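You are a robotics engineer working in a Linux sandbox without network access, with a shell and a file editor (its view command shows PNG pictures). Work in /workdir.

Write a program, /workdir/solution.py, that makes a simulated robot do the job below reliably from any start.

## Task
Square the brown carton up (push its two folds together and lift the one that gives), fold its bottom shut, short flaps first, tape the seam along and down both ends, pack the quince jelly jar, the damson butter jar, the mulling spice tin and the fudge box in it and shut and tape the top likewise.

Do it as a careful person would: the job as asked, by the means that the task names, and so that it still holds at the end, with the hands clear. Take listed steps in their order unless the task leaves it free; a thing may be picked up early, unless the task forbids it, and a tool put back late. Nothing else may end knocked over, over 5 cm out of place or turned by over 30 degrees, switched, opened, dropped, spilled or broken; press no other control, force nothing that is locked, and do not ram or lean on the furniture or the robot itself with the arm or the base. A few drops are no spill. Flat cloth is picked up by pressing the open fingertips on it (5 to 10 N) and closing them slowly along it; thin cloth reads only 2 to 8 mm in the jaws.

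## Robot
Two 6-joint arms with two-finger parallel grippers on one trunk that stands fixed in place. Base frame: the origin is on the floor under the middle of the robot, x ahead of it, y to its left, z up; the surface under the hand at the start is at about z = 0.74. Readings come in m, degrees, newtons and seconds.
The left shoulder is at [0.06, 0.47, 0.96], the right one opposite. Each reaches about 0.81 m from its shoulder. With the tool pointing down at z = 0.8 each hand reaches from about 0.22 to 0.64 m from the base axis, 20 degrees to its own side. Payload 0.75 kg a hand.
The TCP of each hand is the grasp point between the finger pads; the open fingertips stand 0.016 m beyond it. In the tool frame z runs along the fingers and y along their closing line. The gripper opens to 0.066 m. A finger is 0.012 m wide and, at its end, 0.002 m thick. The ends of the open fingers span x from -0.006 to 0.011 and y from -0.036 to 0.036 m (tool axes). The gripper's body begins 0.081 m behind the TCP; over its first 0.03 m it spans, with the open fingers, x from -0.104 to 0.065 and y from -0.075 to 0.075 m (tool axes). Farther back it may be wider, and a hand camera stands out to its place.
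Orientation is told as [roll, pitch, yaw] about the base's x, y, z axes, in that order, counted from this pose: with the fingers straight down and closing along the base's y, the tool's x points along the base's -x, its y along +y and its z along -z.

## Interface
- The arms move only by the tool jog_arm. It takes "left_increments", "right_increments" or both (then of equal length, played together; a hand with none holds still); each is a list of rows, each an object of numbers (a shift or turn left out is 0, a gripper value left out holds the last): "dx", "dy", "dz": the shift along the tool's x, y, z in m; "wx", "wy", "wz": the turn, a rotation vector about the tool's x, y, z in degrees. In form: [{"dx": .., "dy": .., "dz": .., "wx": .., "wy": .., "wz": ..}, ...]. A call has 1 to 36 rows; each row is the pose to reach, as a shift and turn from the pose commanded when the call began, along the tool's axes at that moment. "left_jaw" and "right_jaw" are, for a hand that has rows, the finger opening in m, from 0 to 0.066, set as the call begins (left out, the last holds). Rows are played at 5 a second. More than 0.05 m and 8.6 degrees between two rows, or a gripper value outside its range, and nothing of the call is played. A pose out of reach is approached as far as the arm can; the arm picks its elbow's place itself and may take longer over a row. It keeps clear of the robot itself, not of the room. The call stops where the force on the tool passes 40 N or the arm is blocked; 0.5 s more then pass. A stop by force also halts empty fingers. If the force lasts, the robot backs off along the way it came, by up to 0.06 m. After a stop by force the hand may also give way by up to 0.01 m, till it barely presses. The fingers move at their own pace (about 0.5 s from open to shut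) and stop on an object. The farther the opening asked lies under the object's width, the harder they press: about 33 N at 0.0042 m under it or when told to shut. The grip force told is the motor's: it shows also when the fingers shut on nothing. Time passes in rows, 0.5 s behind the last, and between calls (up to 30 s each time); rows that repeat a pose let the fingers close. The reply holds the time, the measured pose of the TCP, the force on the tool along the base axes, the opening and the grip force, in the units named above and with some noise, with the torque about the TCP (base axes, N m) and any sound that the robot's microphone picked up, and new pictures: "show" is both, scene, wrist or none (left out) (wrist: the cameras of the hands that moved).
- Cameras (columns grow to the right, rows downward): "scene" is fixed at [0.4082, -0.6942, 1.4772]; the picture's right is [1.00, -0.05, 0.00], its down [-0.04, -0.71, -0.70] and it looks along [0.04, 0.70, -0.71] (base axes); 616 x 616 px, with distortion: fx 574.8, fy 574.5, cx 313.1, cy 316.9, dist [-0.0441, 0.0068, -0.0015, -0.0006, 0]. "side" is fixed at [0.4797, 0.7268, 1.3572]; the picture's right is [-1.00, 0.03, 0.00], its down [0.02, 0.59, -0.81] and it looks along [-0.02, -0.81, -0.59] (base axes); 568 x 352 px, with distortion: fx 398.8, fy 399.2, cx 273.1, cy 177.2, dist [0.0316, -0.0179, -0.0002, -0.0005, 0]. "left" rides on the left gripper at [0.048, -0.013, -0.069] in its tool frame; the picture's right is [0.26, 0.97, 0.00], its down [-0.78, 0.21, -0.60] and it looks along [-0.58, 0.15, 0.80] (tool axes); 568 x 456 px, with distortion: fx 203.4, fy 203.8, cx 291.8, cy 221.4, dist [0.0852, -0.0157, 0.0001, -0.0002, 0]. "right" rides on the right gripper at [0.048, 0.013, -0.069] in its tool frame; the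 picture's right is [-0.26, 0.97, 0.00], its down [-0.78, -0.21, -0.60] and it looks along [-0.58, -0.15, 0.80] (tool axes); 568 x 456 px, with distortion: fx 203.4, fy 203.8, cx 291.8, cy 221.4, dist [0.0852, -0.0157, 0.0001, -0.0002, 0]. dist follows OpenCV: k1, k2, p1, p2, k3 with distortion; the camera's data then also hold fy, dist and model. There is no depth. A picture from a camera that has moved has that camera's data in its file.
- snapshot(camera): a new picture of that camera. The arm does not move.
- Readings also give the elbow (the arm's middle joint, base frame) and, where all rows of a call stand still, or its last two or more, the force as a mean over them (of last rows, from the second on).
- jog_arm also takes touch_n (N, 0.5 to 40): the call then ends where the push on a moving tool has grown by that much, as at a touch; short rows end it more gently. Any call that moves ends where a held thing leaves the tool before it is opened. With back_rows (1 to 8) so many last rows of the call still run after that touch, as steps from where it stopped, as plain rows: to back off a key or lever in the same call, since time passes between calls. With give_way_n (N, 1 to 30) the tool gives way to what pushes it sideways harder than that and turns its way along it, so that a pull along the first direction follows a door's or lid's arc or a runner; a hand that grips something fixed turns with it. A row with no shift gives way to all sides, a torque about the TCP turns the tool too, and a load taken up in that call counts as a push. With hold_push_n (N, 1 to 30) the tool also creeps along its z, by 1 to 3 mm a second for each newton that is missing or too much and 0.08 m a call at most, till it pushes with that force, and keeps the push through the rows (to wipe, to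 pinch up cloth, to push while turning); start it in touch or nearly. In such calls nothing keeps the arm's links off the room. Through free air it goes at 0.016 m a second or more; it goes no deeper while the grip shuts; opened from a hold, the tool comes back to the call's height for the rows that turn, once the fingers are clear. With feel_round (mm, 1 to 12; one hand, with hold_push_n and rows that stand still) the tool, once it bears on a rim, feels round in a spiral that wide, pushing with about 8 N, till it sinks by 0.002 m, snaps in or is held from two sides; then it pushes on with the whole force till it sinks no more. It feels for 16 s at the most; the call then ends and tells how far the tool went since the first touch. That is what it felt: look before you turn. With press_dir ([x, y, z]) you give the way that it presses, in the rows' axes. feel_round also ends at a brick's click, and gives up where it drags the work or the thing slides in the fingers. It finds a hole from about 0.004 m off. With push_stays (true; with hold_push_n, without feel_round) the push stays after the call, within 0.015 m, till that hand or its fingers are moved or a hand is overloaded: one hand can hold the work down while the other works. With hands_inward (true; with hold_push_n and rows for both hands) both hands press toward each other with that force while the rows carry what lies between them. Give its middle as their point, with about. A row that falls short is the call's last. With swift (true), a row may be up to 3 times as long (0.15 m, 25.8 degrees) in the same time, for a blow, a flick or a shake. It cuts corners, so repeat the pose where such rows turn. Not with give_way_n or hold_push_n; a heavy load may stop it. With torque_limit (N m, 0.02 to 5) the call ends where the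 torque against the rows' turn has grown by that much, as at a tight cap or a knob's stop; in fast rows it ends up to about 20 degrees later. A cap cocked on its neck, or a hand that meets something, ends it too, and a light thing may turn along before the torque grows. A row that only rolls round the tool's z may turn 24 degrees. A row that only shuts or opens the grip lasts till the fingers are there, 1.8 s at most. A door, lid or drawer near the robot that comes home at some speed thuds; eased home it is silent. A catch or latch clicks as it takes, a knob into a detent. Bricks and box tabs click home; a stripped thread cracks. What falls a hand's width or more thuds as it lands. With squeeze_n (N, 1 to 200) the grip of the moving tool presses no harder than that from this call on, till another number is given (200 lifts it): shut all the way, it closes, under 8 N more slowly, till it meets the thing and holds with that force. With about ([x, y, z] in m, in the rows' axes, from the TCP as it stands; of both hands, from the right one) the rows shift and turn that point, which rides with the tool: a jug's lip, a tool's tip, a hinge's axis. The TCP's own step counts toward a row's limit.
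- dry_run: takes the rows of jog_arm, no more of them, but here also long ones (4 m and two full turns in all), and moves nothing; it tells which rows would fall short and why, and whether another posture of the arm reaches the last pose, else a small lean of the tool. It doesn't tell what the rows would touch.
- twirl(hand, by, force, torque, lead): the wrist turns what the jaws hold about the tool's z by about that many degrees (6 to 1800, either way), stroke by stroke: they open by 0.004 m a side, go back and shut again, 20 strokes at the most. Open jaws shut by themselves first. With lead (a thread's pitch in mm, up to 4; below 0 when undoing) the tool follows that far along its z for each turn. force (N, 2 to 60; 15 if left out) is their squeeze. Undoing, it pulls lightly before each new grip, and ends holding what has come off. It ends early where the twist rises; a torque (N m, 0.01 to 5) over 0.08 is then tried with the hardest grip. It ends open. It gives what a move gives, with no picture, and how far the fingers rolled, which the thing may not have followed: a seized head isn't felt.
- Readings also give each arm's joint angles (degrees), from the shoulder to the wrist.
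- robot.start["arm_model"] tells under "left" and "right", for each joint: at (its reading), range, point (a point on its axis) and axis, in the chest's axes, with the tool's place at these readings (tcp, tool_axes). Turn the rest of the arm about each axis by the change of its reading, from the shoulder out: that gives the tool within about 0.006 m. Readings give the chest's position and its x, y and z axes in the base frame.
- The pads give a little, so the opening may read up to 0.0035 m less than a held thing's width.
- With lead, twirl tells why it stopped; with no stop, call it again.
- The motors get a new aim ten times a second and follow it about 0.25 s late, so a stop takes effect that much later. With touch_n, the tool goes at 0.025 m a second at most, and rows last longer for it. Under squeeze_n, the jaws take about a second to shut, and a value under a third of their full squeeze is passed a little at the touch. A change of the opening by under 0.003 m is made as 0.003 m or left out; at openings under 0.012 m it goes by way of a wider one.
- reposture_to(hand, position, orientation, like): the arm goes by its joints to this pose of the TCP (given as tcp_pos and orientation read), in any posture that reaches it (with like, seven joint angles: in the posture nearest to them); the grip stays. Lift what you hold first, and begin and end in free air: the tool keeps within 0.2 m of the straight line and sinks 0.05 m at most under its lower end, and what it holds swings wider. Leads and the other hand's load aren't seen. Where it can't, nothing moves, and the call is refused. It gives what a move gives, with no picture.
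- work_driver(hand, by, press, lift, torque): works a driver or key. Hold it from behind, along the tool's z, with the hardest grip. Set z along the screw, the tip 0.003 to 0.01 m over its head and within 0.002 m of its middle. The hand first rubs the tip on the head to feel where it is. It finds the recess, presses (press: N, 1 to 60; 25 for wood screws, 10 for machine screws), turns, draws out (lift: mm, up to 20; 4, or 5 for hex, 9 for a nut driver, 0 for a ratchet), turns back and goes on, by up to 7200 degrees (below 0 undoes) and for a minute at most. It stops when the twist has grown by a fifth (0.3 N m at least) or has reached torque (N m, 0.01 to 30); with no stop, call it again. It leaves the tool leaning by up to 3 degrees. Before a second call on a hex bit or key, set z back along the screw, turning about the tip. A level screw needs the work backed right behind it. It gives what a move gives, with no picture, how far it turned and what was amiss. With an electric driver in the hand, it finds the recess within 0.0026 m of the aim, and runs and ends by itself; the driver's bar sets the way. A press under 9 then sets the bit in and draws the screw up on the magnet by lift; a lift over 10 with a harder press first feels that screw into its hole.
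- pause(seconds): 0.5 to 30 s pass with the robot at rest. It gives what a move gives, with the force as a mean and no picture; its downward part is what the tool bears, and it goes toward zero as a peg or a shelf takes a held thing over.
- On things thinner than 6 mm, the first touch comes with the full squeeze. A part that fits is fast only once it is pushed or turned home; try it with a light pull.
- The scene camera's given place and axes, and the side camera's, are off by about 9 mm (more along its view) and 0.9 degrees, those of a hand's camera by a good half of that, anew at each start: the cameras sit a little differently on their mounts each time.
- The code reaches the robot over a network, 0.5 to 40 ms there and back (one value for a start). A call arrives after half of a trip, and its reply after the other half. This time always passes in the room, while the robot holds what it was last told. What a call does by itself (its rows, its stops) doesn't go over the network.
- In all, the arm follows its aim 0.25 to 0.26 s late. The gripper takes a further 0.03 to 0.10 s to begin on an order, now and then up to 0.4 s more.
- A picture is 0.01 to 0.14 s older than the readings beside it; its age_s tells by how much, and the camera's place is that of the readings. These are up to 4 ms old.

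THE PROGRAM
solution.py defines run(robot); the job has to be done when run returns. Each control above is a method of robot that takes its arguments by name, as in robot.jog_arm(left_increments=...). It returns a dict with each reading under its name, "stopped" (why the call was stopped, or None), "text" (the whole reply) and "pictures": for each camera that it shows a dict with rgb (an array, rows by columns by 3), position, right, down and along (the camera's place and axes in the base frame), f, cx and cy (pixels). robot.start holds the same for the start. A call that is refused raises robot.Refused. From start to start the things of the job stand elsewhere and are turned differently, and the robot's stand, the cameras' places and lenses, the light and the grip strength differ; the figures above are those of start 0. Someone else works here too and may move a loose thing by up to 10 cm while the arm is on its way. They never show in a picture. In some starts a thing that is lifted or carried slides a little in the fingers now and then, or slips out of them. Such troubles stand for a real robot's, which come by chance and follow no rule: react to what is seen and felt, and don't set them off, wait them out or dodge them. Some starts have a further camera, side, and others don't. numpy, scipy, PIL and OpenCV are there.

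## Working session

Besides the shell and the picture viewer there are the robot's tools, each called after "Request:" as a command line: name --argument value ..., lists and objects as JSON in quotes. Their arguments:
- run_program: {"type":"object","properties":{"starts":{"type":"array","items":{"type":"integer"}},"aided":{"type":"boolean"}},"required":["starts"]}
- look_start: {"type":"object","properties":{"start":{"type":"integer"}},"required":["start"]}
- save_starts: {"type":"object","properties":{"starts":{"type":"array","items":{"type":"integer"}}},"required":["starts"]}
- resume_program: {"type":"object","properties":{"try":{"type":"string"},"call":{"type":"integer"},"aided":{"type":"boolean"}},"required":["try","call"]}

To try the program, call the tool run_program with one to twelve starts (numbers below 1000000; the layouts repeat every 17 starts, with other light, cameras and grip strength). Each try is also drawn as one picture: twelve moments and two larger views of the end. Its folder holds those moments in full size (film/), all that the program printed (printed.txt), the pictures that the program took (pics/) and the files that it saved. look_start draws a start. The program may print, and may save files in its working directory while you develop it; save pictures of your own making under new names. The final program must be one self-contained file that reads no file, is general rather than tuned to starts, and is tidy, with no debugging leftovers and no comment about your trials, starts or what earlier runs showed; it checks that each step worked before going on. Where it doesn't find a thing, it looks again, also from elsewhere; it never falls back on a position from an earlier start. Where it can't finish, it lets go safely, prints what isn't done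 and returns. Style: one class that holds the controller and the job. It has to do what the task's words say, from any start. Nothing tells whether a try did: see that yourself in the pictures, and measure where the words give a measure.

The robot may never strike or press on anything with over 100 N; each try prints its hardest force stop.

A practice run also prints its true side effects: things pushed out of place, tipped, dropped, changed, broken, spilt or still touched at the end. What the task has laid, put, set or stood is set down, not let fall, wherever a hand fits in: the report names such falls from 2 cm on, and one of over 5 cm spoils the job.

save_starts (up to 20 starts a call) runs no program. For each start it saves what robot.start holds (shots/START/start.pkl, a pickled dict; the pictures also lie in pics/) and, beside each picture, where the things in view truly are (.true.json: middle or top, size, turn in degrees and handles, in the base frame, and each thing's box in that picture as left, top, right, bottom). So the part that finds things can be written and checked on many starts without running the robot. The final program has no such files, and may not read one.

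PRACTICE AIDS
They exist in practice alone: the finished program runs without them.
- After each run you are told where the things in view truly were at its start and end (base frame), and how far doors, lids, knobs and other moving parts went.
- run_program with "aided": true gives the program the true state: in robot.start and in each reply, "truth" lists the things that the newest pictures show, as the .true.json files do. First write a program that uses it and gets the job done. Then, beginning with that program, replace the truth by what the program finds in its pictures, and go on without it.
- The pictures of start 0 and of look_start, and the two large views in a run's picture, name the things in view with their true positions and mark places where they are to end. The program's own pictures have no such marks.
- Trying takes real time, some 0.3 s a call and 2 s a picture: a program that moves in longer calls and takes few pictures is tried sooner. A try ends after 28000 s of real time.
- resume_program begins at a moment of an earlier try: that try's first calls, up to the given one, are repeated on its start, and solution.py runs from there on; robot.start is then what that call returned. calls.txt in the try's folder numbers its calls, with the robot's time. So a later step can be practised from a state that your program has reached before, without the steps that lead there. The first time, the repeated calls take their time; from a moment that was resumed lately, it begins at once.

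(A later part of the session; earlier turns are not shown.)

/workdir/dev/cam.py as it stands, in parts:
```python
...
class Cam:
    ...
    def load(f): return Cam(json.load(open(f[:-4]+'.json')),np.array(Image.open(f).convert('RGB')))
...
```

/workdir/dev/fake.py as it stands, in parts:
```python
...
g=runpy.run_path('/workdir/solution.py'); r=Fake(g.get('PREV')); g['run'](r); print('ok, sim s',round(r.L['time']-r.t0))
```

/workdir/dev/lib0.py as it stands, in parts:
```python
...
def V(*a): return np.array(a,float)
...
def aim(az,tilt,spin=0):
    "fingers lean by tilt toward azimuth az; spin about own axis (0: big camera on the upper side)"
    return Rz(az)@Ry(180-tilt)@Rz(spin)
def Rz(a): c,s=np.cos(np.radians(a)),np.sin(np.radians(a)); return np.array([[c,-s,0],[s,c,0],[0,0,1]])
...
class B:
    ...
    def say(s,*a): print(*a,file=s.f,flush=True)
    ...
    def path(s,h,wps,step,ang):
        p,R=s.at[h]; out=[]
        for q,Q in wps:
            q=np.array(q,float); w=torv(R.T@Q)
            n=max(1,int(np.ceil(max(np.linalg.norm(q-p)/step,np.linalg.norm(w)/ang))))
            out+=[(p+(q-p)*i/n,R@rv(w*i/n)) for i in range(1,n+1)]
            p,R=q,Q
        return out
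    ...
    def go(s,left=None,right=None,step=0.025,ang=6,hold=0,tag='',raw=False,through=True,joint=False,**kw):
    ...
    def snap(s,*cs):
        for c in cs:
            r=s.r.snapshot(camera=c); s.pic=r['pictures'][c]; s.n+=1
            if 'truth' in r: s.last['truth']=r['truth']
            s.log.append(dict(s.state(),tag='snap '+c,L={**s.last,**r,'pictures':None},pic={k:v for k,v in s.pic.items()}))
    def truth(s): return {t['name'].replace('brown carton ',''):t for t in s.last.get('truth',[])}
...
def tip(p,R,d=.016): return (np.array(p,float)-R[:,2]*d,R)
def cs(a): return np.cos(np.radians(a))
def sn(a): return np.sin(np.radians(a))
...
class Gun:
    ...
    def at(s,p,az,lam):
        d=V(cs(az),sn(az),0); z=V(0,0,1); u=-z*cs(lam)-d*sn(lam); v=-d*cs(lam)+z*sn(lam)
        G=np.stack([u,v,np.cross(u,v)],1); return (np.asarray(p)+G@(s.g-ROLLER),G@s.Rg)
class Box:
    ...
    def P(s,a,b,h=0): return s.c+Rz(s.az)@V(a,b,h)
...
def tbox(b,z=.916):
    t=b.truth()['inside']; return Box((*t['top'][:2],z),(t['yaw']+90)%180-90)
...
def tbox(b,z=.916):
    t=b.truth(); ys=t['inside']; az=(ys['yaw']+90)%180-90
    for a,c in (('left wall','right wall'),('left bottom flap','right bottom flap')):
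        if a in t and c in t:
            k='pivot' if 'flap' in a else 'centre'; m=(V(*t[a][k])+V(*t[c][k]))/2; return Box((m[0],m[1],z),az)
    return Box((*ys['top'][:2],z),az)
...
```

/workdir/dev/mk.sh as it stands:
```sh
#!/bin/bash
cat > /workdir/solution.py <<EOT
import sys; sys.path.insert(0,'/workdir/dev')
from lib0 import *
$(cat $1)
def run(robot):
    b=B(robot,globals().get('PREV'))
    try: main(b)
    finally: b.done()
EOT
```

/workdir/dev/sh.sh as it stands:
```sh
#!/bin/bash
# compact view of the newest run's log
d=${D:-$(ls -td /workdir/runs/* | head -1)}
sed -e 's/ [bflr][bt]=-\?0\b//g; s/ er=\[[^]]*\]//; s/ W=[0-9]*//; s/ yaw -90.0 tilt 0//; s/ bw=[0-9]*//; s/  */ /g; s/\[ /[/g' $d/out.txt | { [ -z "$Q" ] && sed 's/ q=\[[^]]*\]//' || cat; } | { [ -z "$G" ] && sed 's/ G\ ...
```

View /tmp/m.png

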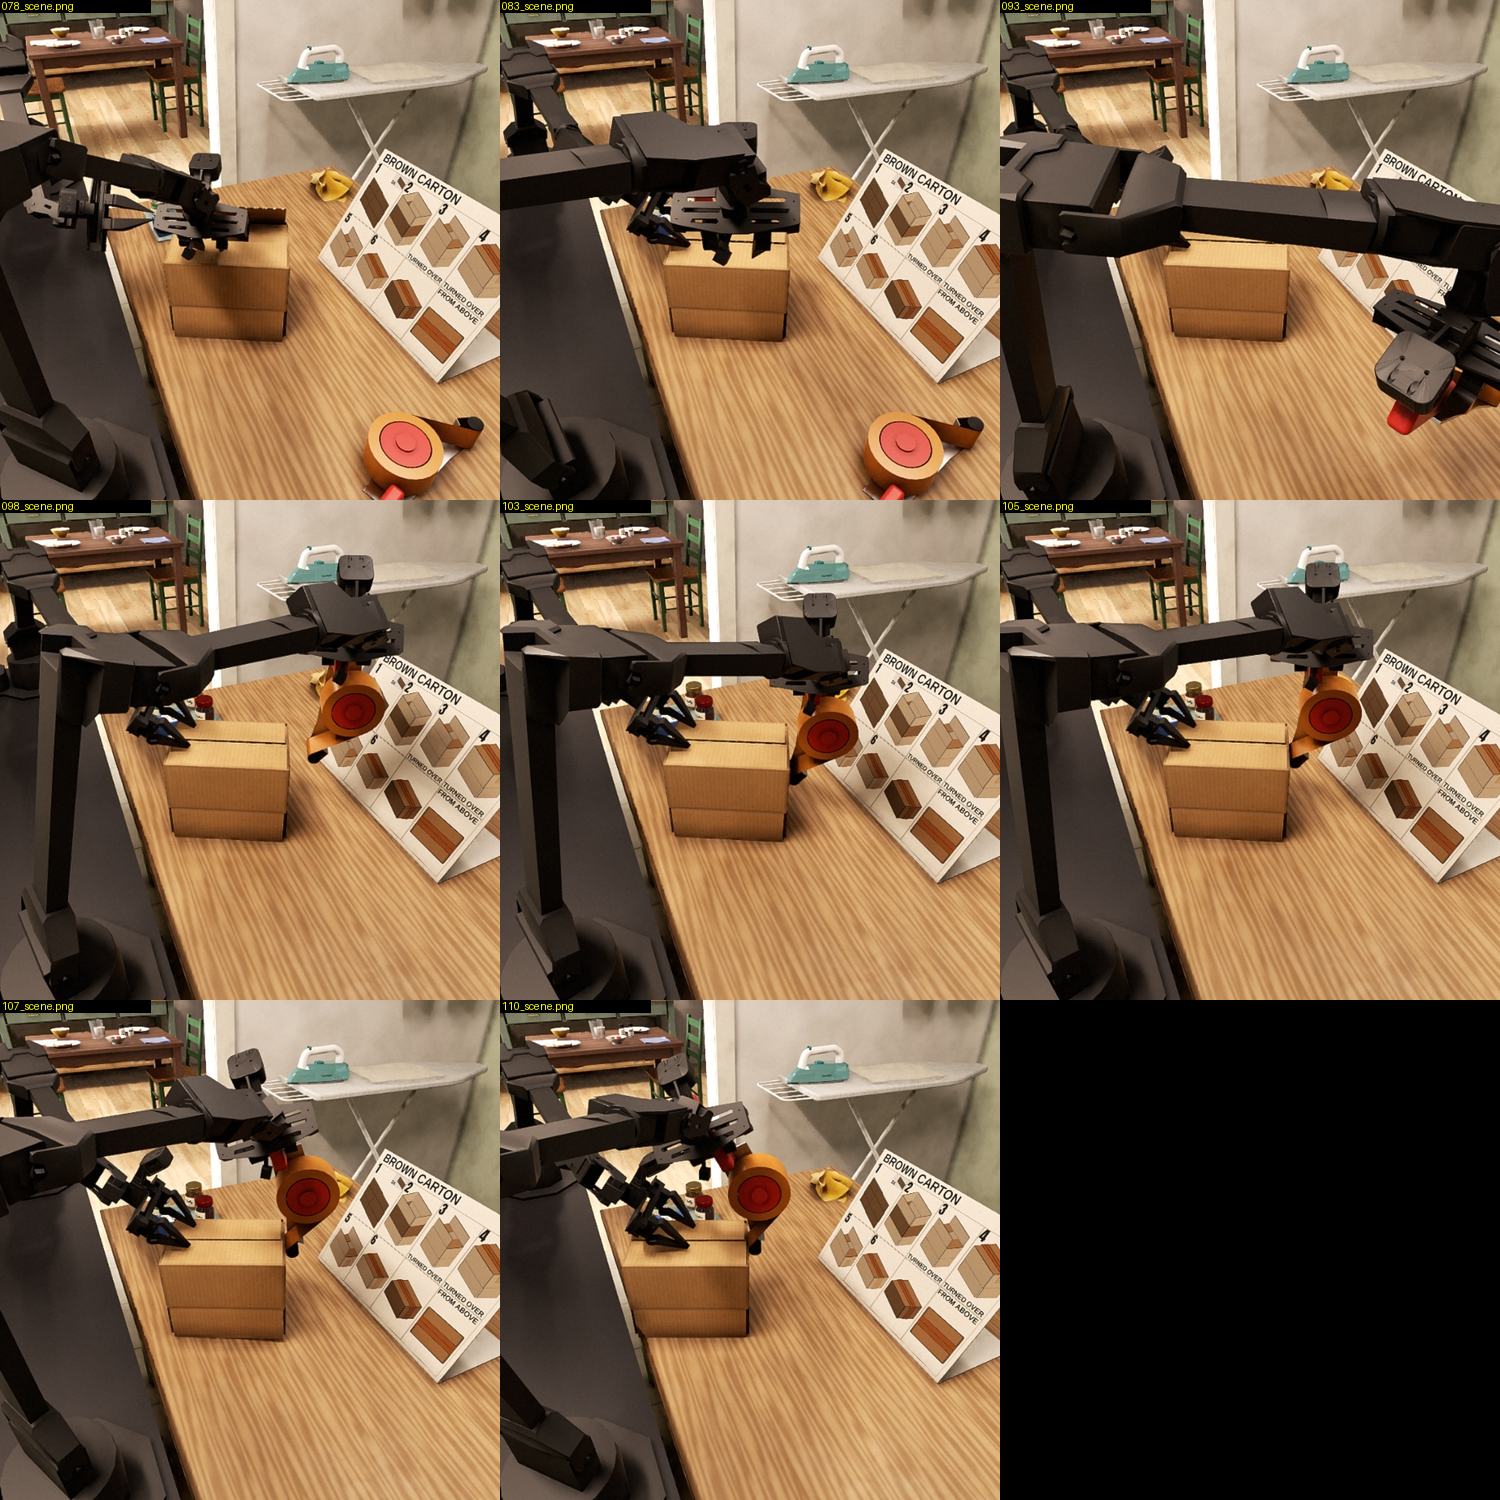

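```bash
cd /workdir; ls runs/032_start1/pics | grep png | tr '\n' ' '; python3 - <<'EOT'
from PIL import Image
d='runs/032_start1/pics/'
ims=[Image.open(d+f'{n}_scene.png').crop((170,130,470,430)).resize((600,600),Image.LANCZOS) for n in (103,105,107,110)]
import glob
L=sorted(glob.glob(d+'*_left.png'))[-2:]
ims+=[Image.open(f).resize((600,482),Image.LANCZOS) for f in L]
M=Image.new('RGB',(1800,1200))
for i,im in enumerate(ims): M.paste(im,(i%3*600,i//3*600))
M.save('/tmp/m.png')
import pickle
lg=pickle.load(open('runs/032_start1/log.pkl','rb'))
for e in lg:
    if e['n']>58 and e['tag'].startswith('snap scene'):
        for t in e['L'].get('truth',[]):
            if 'gun' in t['name'] or 'tape' in t['name']: print(e['n'],t)
EOT
```

```text
078_scene.png 083_scene.png 084_left.png 088_right.png 089_right.png 093_scene.png 094_right.png 098_scene.png 099_left.png 103_scene.png 105_scene.png 107_scene.png 108_left.png 110_scene.png 111_left.png 71 {'name': 'red tape gun', 'centre': [0.47, -0.581, 0.985], 'size': [0.307, 0.125, 0.058], 'yaw': 20.0, 'tilt': 32, 'foot_top_z': [0.877, 1.094], 'handles': [[0.403, -0.624, 1.036]]}
75 {'name': 'red tape gun', 'centre': [0.579, -0.23, 1.044], 'size': [0.307, 0.125, 0.058], 'yaw': 48.0, 'tilt': 94, 'foot_top_z': [0.887, 1.2], 'handles': [[0.559, -0.228, 1.136]]}
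80 {'name': 'red tape gun', 'centre': [0.543, -0.214, 0.991], 'size': [0.307, 0.125, 0.058], 'yaw': 28.0, 'tilt': 94, 'foot_top_z': [0.833, 1.15], 'handles': [[0.52, -0.211, 1.084]]}
82 {'name': 'red tape gun', 'centre': [0.543, -0.214, 1.033], 'size': [0.307, 0.125, 0.058], 'yaw': 27.0, 'tilt': 94, 'foot_top_z': [0.875, 1.192], 'handles': [[0.521, -0.21, 1.126]]}
84 {'name': 'red tape gun', 'centre': [0.496, -0.189, 1.062], 'size': [0.307, 0.125, 0.058], 'yaw': -14.0, 'tilt': 94, 'foot_top_z': [0.895, 1.23], 'handles': [[0.449, -0.174, 1.143]]}
87 {'name': 'red tape gun', 'centre': [0.421, -0.146, 1.059], 'size': [0.307, 0.125, 0.058], 'yaw': -14.0, 'tilt': 94, 'foot_top_z': [0.893, 1.226], 'handles': [[0.365, -0.13, 1.135]]}
```

View /tmp/m.png

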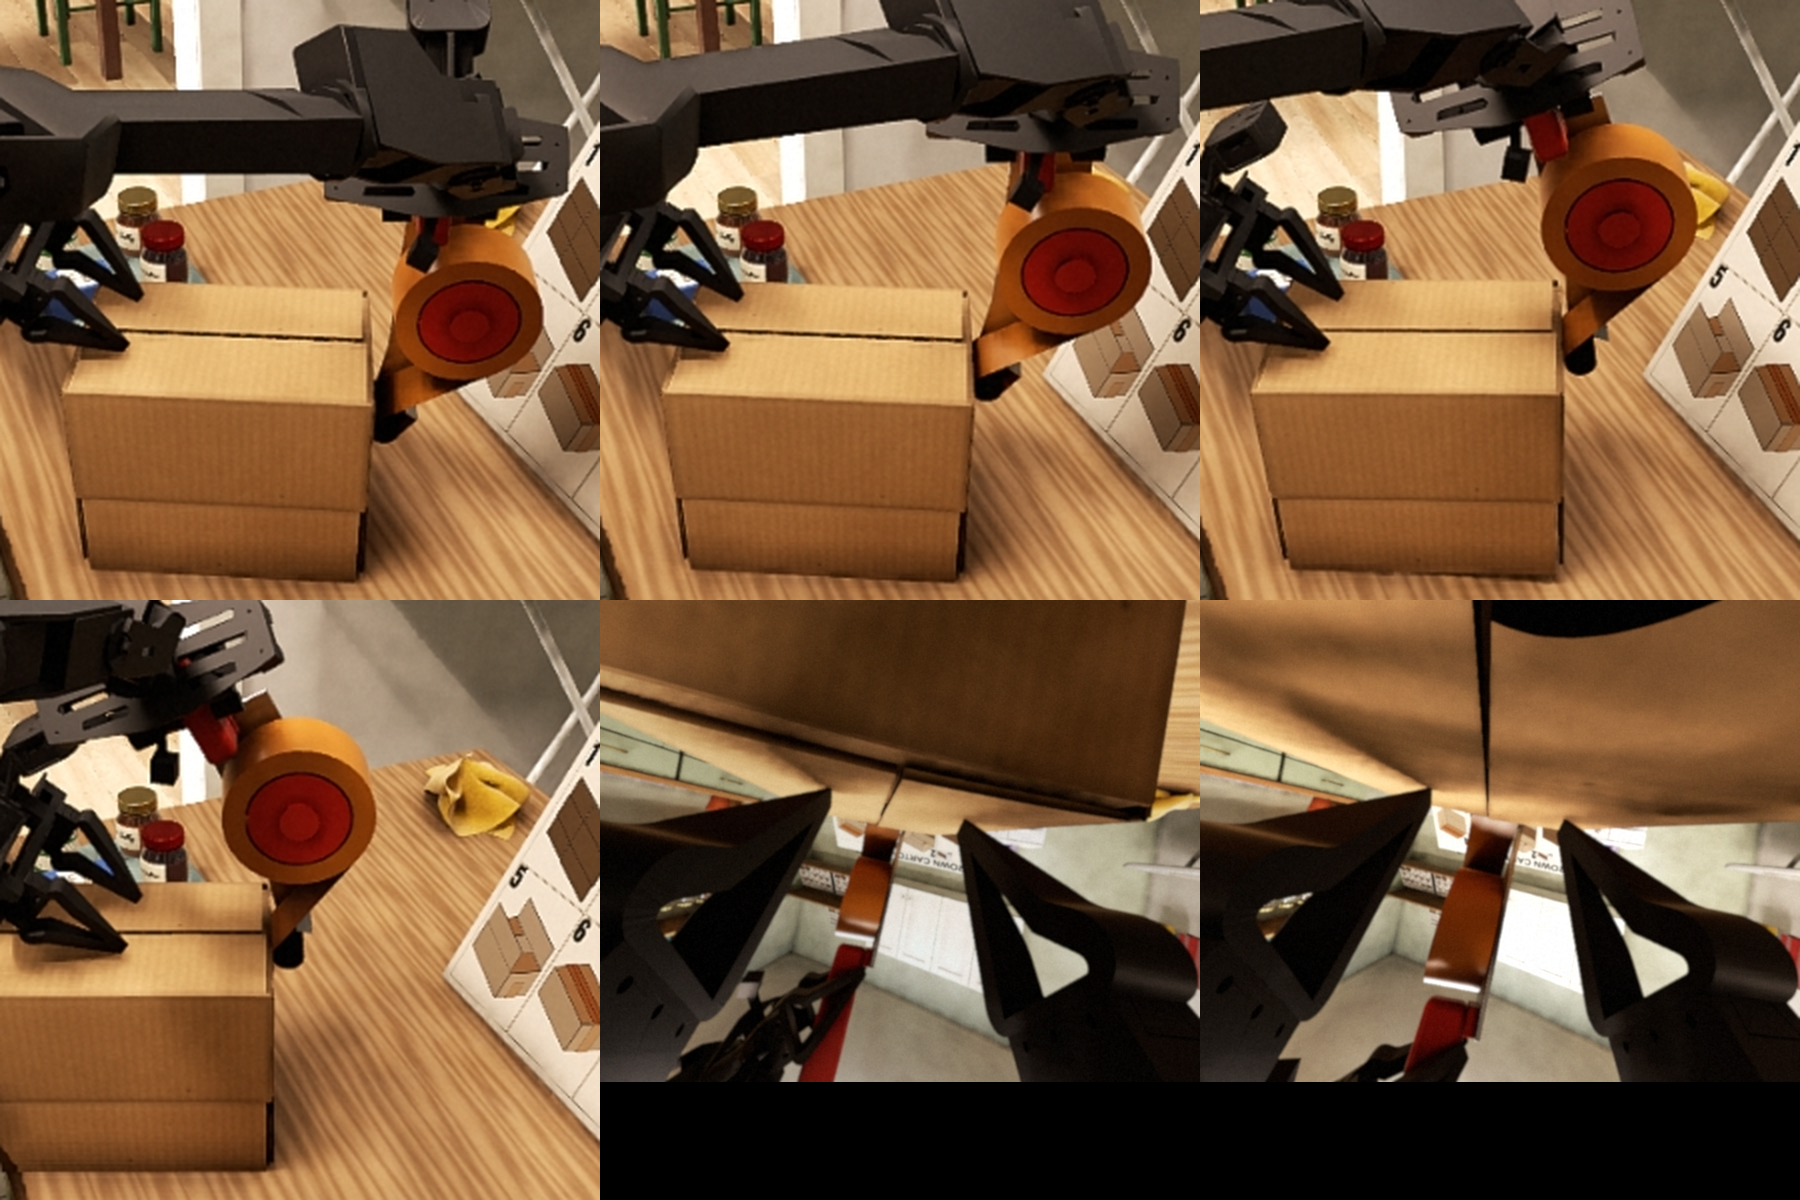

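```bash
cd /workdir; cat >> dev/st.py <<'EOT'
def roller(b,X=None):
    t=b.truth().get('red tape gun'); X=X or tbox(b)
    if not t or 'handles' not in t: return None
    M=Rz(X.az); d=M.T@(V(*t['handles'][0])-V(*t['centre'])); c=M.T@(V(*t['centre'])-X.c)
    lam=np.degrees(np.arctan2(-d[0],d[2])-np.arctan2(.0165,.093)); side=t['tilt']-90
    z=-.1415*cs(lam)-.05*sn(lam)
    return c+V(.1415*sn(lam)-.05*cs(lam),-z*sn(side),z*cs(side)),lam,side
class Taper:
    def __init__(s,b,g,X): s.b=b; s.g=g; s.X=X; s.off=V(0,0,0); s.dl=0; s.fake='Fake' in str(b.r)
    def G(s,a,h,l,bb=0): s.want=(V(a,bb,h),l); return s.g.at(s.X.P(*(V(a,bb,h)-s.off)),s.X.az+180,l-s.dl)
    def see(s,fix=False,*cams):
        s.b.snap('scene',*cams); r=roller(s.b,s.X); r2=roller(s.b)
        if r is None or s.fake: return
        s.b.say('   > roller',np.round(r[0]*1000).astype(int),'on box',np.round(r2[0]*1000).astype(int),f'lean {r[1]:.0f} side {r[2]}','want',np.round(s.want[0]*1000).astype(int),s.want[1])
        if fix: s.off=s.off+r[0]-s.want[0]; s.dl+=r[1]-s.want[1]
EOT
cat > dev/e25.py <<'EOT'
PREV=('032_start1',75,75)
exec(open('/workdir/dev/st.py').read())
def main(b):
    X=tbox(b); A=X.az; R=aim(A,50); T=Taper(b,Gun(-.05,-.006,32,180),X); G=T.G
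    b.go(left=[tip(X.P(-.08,0,.07),R),tip(X.P(-.02,0,.07),R),tip(X.P(-.02,0,-.03),R)],step=.02,tag='middle')
    b.snap('scene'); T.X=X=tbox(b)
    b.go(right=[G(.15,-.03,0),G(.145,-.03,0)],step=.015,tag='near'); T.see(True)
    b.go(right=G(.132,-.03,0),step=.01,tag='near'); T.see(True)
    for a in (.122,.117,.112): b.go(right=G(a,-.03,0),step=.01,tag=f'press {a}'); T.see()
    b.go(right=G(.114,-.01,0),step=.005,tag='up'); T.see()
    b.go(right=G(.114,.012,0),step=.005,tag='up'); T.see()
    b.go(right=[G(.112,.022,0),G(.10,.02,0)],step=.005,tag='edge'); T.see(False,'left')
    b.go(right=[G(.09,.008,0),G(.06,.008,0)],step=.008,tag='along'); T.see(False,'left','side')
    RL=aim(A-70,55)
    b.go(left=[tip(X.P(-.04,0,.06),R)],tag='lift'); T.see()
    b.go(left=[tip(X.P(-.12,.10,.10),aim(A-30,30)),tip(X.P(-.0,.09,.06),RL)],joint=True,tag='aside')
    b.go(left=tip(X.P(-.0,.055,-.02),RL),left_jaw=.02,step=.015,tag='press'); T.see(False,'left')
    b.go(right=[G(-.02,.008,15)],step=.01,tag='along'); T.see(False,'left')
    b.go(right=[G(-.10,.008,40)],step=.01,tag='along'); T.see(False,'left')
EOT
bash dev/mk.sh dev/e25.py; python3 dev/fake.py; grep -A1 -E '^\[' /tmp/fk/out.txt | grep -E 'q=|FAST' | sed 's/e=.*q=/q=/' | tail -12; grep FAST /tmp/fk/out.txt
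```

```text
ok, sim s 28
   r p=[ 0.53  -0.202  1.097] q=[ 17  10  89  57  47 -75]
   r p=[ 0.526 -0.2    1.096] q=[ 17   9  90  57  47 -75]
   r p=[ 0.521 -0.198  1.096] q=[ 17   9  91  57  46 -75]
   r p=[ 0.523 -0.199  1.121] q=[ 17   8  87  54  49 -71]
   r p=[ 0.522 -0.2    1.143] q=[ 17   8  83  51  52 -66]
   r p=[ 0.509 -0.194  1.145] q=[ 19   6  85  50  51 -64]
   r p=[ 0.475 -0.176  1.131] q=[ 23   1  94  50  45 -64]
   l p=[ 0.345 -0.113  1.02 ] q=[ 74  37  57 -44  53  65]
   l p=[ 0.437 -0.045  0.996] q=[  42   38   61 -125  -56  101]
   l p=[ 0.42  -0.077  0.912] q=[  45   46   64 -119  -47   93]
   r p=[ 0.36  -0.117  1.13 ] q=[ 47 -13 110  15  23 -35]
   r p=[ 0.22  -0.04   1.098] q=[ 86  -7 114 -74  42  46]
```

Request:
resume_program --try "032_start1" --call 75 --aided true

```text
start 1: the program ran to its end; ended at 164 s after 35 calls; force stops 0; side effects: gift carton back bottom is still touched; gift gun is still touched; picture: runs/033_start1/film.png
truly, at the start (base frame, m): brown carton middle [0.42, -0.14, 0.742], turned -90.0 degrees; quince jelly jar middle [0.458, 0.311, 0.784], turned -84.0 degrees; brown carton inside top [0.375, -0.14, 0.818], turned -90.0 degrees; damson butter jar middle [0.459, 0.221, 0.784], turned -84.0 degrees; mulling spice tin middle [0.358, 0.31, 0.773], turned -98.0 degrees; fudge box middle [0.359, 0.22, 0.766], turned -87.0 degrees; brown carton left bottom flap middle [0.335, -0.105, 0.748], turned to 0.0 degrees (shut 90.0, open 0.0); brown carton front bottom flap middle [0.331, -0.14, 0.742], turned to 0.0 degrees (shut 90.0, open 0.0); preserves board middle [0.409, 0.265, 0.744], turned -90.0 degrees; brown carton left wall middle [0.42, -0.105, 0.748], turned to 2.0 degrees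 (shut 90.0, open 0.0); brown carton back bottom flap middle [0.331, -0.29, 0.751], turned to 0.0 degrees (shut 90.0, open 0.0); brown carton right bottom flap middle [0.335, -0.325, 0.744], turned to -0.0 degrees (shut 90.0, open 0.0); brown carton back wall middle [0.42, -0.29, 0.751], turned to 178.0 degrees (shut 90.0, open 0.0); brown carton left top flap middle [0.505, -0.105, 0.748], turned to 0.0 degrees (shut 90.0, open 0.0); brown carton front top flap middle [0.509, -0.14, 0.742], turned to 0.0 degrees (shut 90.0, open 0.0); brown carton right wall middle [0.42, -0.325, 0.744], turned to 2.0 degrees (shut 90.0, open 0.0)
truly, at the end (base frame, m): brown carton middle [0.358, -0.205, 0.866], turned -27.0 degrees; quince jelly jar middle [0.458, 0.311, 0.784], turned -84.0 degrees; brown carton inside top [0.393, -0.136, 0.911], turned -27.0 degrees; damson butter jar middle [0.459, 0.221, 0.784], turned -84.0 degrees; mulling spice tin middle [0.358, 0.31, 0.773], turned -98.0 degrees; fudge box middle [0.359, 0.22, 0.766], turned -87.0 degrees; brown carton back bottom flap middle [0.411, -0.102, 0.918], turned to 89.1 degrees (shut 90.0, open 0.0); brown carton back wall middle [0.428, -0.068, 0.866], turned to 90.1 degrees (shut 90.0, open 0.0); red tape gun middle [0.25, -0.076, 1.077], turned -14.0 degrees; brown carton left bottom flap middle [0.328, -0.103, 0.913], turned to 89.6 degrees (shut 90.0, open 0.0); brown carton right bottom flap middle [0.459, -0.17, 0.913], turned to 89.6 degrees (shut 90.0, open 0.0); brown carton front bottom flap middle [0.376, -0.171, 0.918], turned to 89.3 degrees (shut 90.0, open 0.0); brown carton left wall middle [0.294, -0.085, 0.866], turned to 89.9 degrees (shut 90.0, open 0.0); brown carton right wall middle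 [0.493, -0.187, 0.866], turned to 89.9 degrees (shut 90.0, open 0.0); brown carton back top flap middle [0.428, -0.068, 0.778], turned to -0.2 degrees (shut 90.0, open 0.0); brown carton left top flap middle [0.294, -0.085, 0.782], turned to -0.1 degrees (shut 90.0, open 0.0)
truly, parts that move: brown carton left bottom flap turns from 90 (shut) to 0 (open) degrees: 0 at the start, 0 to 90 on the way, 89.6 at the end; brown carton front bottom flap turns from 90 (shut) to 0 (open) degrees: 0 at the start, 0 to 90.3 on the way, 89.3 at the end; brown carton left wall turns from 90 (shut) to 0 (open) degrees: 2 at the start, 2 to 91.4 on the way, 89.9 at the end; brown carton back bottom flap turns from 90 (shut) to 0 (open) degrees: 0 at the start, 0 to 90 on the way, 89.1 at the end; brown carton right bottom flap turns from 90 (shut) to 0 (open) degrees: -0 at the start, -0 to 90 on the way, 89.6 at the end; brown carton back wall turns from 90 (shut) to 0 (open) degrees: 178 at the start, 88.6 to 178 on the way, 90.1 at the end; brown carton left top flap turns from 90 (shut) to 0 (open) degrees: 0 at the start, -0.1 to 0 on the way, -0.1 at the end; brown carton front top flap turns from 90 (shut) to 0 (open) degrees: 0 at the start, -5.6 to 0 on the way, -0.3 at the end
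```

```bash
cd /workdir; C=330 bash dev/sh.sh | sed 's/ tilt 90//; s/ w=0.02[0-9]* g=3[0-9]//; s/ p=\[[^]]*\]//g; s/ lb=90//; s/ rb=90//; s/ [lr]w=9[01]//g'; cat > dev/crop.py <<'EOT'
import sys,glob,os
from PIL import Image, ImageDraw
d=os.environ.get('D') or sorted(glob.glob('/workdir/runs/*'),key=os.path.getmtime)[-1]
cam=sys.argv[1]; box=tuple(map(int,sys.argv[2].split(','))); n=int(sys.argv[3]); sel=sys.argv[4:]
fs=[f for f in sorted(glob.glob(d+f'/pics/*_{cam}.png')) if not os.path.basename(f).startswith('000')]
if sel: fs=[fs[int(i)] for i in sel]
w=1500//n; h=int(w*(box[3]-box[1])/(box[2]-box[0]))
M=Image.new('RGB',(w*n,h*((len(fs)+n-1)//n)))
for i,f in enumerate(fs):
    im=Image.open(f).convert('RGB').crop(box).resize((w,h),Image.LANCZOS); ImageDraw.Draw(im).text((2,0),os.path.basename(f),fill=(255,255,0)); M.paste(im,(i%n*w,i//n*h))
M.save('/tmp/m.png'); print(len(fs))
EOT
python3 dev/crop.py scene 150,150,450,430 4
```

```text
[76] middle t=138.9 C[0.359, -0.204, 0.866] yaw -27.0 bb=90 fb=90 | l e=[4 -6 39] F=[2 -7 19] w=0.0658 g=0
[78] near t=140.3 C[0.359, -0.204, 0.866] yaw -27.0 bb=90 fb=90 | r e=[2 1 -13] F=[20 5 -2] | > roller [145 16 -49] on box [145 16 -49] lean 1 side 5 want [145 0 -30] 0
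[80] near t=141.4 C[0.359, -0.204, 0.866] yaw -27.0 bb=90 fb=90 | r e=[2 2 -12] F=[19 5 -2] | > roller [132 2 -29] on box [132 2 -29] lean 0 side 5 want [132 0 -30] 0
[82] press 0.122 t=142.2 C[0.359, -0.204, 0.866] yaw -27.0 bb=90 fb=90 | r e=[3 -1 -12] F=[20 4 -1] | > roller [127 -2 -31] on box [127 -2 -31] lean 1 side 5 want [122 0 -30] 0
[84] press 0.117 t=142.9 C[0.359, -0.204, 0.866] yaw -27.0 bb=90 fb=90 | r e=[4 -3 -11] F=[21 3 -2] | > roller [127 -3 -30] on box [127 -3 -30] lean 2 side 5 want [117 0 -30] 0
[86] press 0.112 t=143.6 C[0.359, -0.204, 0.866] yaw -27.0 bb=90 fb=90 | r e=[6 -4 -10] F=[22 1 -1] | > roller [127 -4 -30] on box [127 -4 -30] lean 2 side 5 want [112 0 -30] 0
[88] up t=145.2 C[0.359, -0.204, 0.866] yaw -27.0 bb=90 fb=90 | r e=[4 -3 -13] F=[3 -1 -14] | > roller [127 -4 -13] on box [127 -4 -13] lean 2 side 5 want [114 0 -10] 0
[90] up t=146.7 C[0.359, -0.204, 0.866] yaw -27.0 bb=90 fb=90 | r e=[1 0 -13] F=[0 0 -13] | > roller [118 -2 10] on box [118 -2 10] lean 1 side 5 want [114 0 12] 0
[92] edge t=148.5 C[0.359, -0.204, 0.866] yaw -27.0 bb=90 fb=90 | r e=[2 2 -12] F=[20 4 1] | > roller [103 0 21] on box [103 0 21] lean 1 side 5 want [100 0 20] 0
[95] along t=150.2 C[0.359, -0.204, 0.866] yaw -27.0 bb=90 fb=90 | r e=[1 1 -4] F=[16 3 3] | > heard: rip | > roller [64 2 15] on box [64 2 15] lean 1 side 6 want [60 0 8] 0
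[99] lift t=151.6 C[0.359, -0.204, 0.866] yaw -27.0 bb=89 fb=90 | l e=[0 1 -6] F=[1 0 -8] w=0.0658 g=0 | > heard: rip | > roller [65 2 16] on box [65 2 16] lean 1 side 6 want [60 0 8] 0
[101] aside t=155.4 C[0.359, -0.204, 0.866] yaw -27.0 bb=89 fb=90 | l e=[-2 1 0] F=[-17 15 -2] w=0.0658 g=0
[102] press t=157.1 C[0.358, -0.205, 0.866] yaw -27.0 bb=89 fb=90 | l e=[2 -3 32] F=[-10 12 15] w=0.0197 g=0 | > roller [64 1 16] on box [64 3 16] lean 1 side 6 want [60 0 8] 0
[105] along t=160.5 C[0.358, -0.205, 0.866] yaw -27.0 bb=89 fb=90 | r e=[1 1 -9] F=[12 9 3] | > roller [-16 4 16] on box [-16 5 16] lean 16 side 6 want [-20 0 8] 15
[108] along t=164.4 C[0.358, -0.205, 0.866] yaw -27.0 bb=89 fb=89 | r e=[-1 -1 -9] F=[2 -13 -8] | > heard: snap | > roller [-104 3 21] on box [-104 4 21] lean 39 side 6 want [-100 0 8] 40
15
```

View /tmp/m.png

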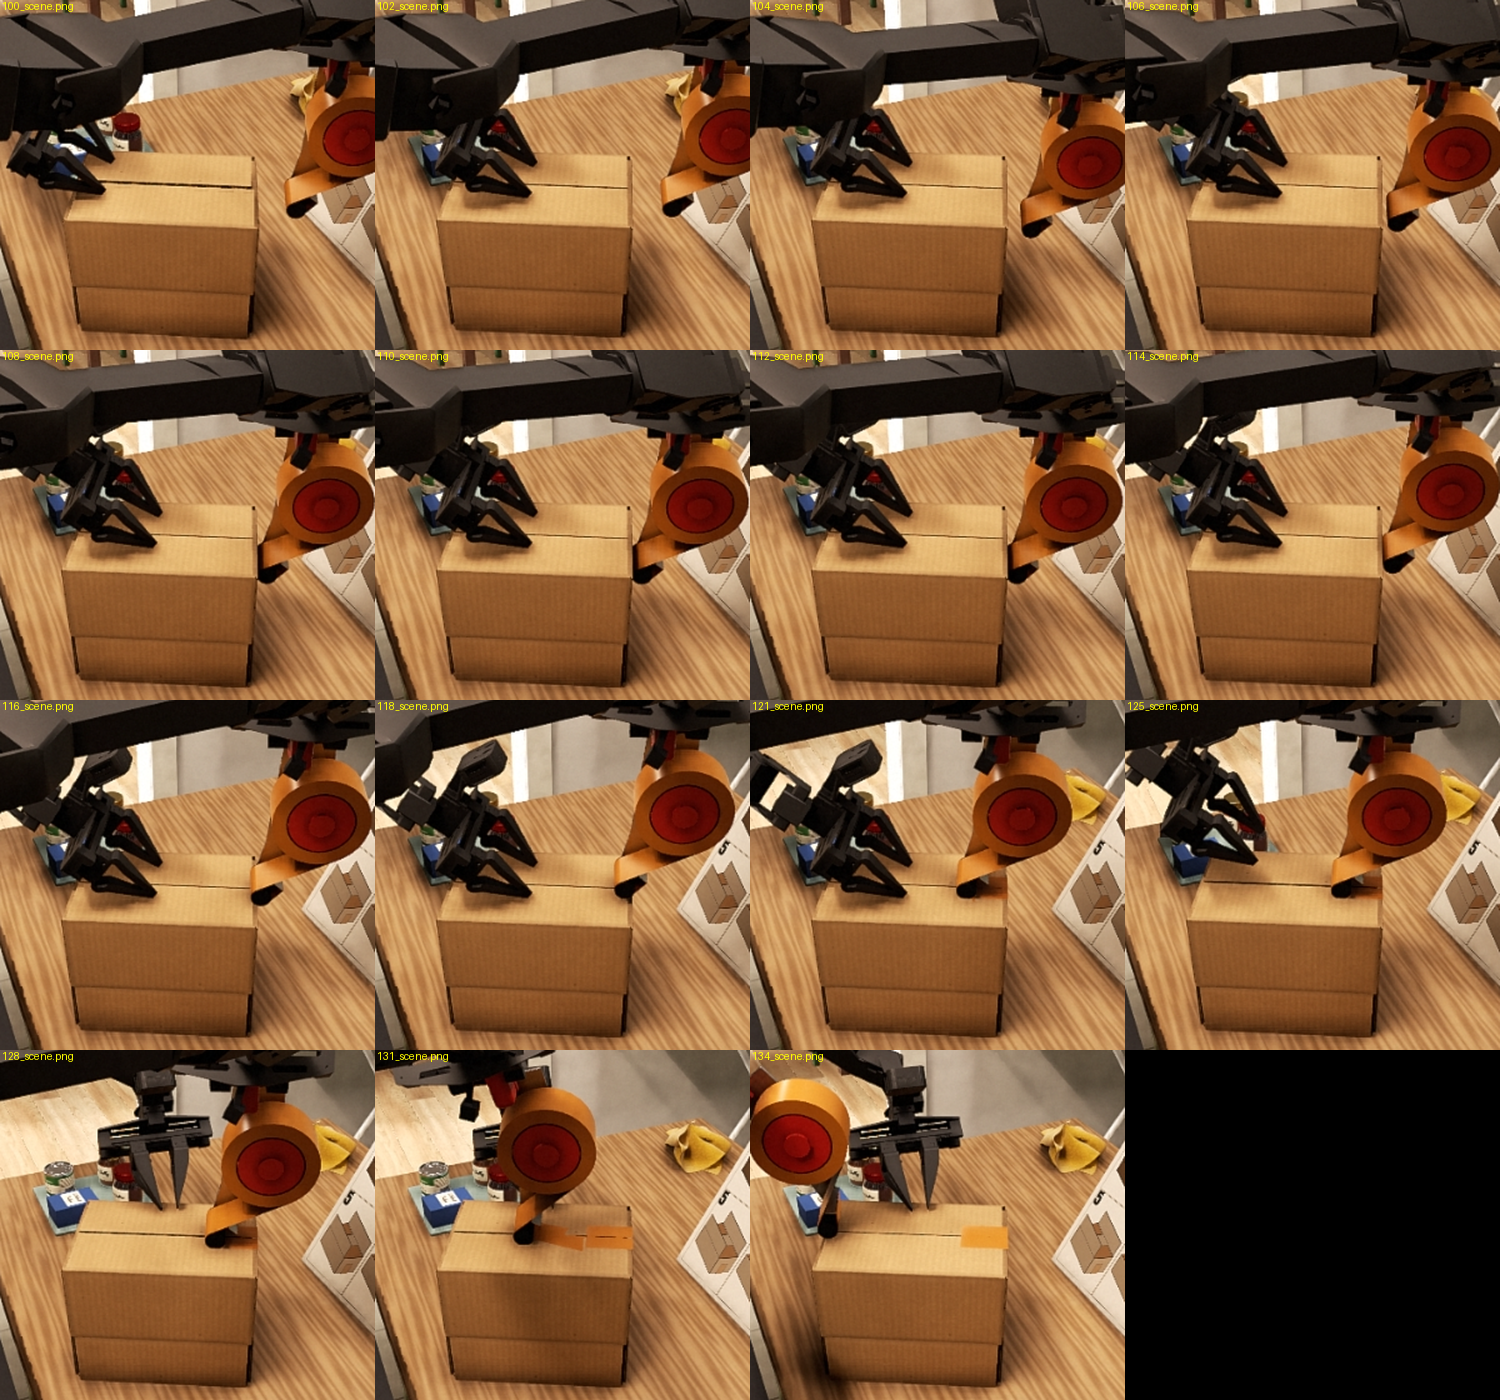

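```bash
cd /workdir; ls runs/033_start1/pics | grep png | tr '\n' ' '; python3 - <<'EOT'
from PIL import Image
import glob
d='runs/033_start1/pics/'
ims=[Image.open(d+f'{n}_scene.png').crop((210,240,390,350)).resize((750,458),Image.LANCZOS) for n in (112,118,121,125,131,134)]
ims+=[Image.open(f).crop((100,60,400,243)).resize((750,458),Image.LANCZOS) for f in sorted(glob.glob(d+'*_left.png'))[:2]]
M=Image.new('RGB',(1500,458*4))
for i,im in enumerate(ims): M.paste(im,(i%2*750,i//2*458))
M.save('/tmp/m1.png')
EOT
python3 dev/mont.py n=2 129_left 132_left 135_left side
```

```text
100_scene.png 102_scene.png 104_scene.png 106_scene.png 108_scene.png 110_scene.png 112_scene.png 114_scene.png 116_scene.png 118_scene.png 119_left.png 121_scene.png 122_left.png 123_side.png 125_scene.png 128_scene.png 129_left.png 131_scene.png 132_left.png 134_scene.png 135_left.png 4
```

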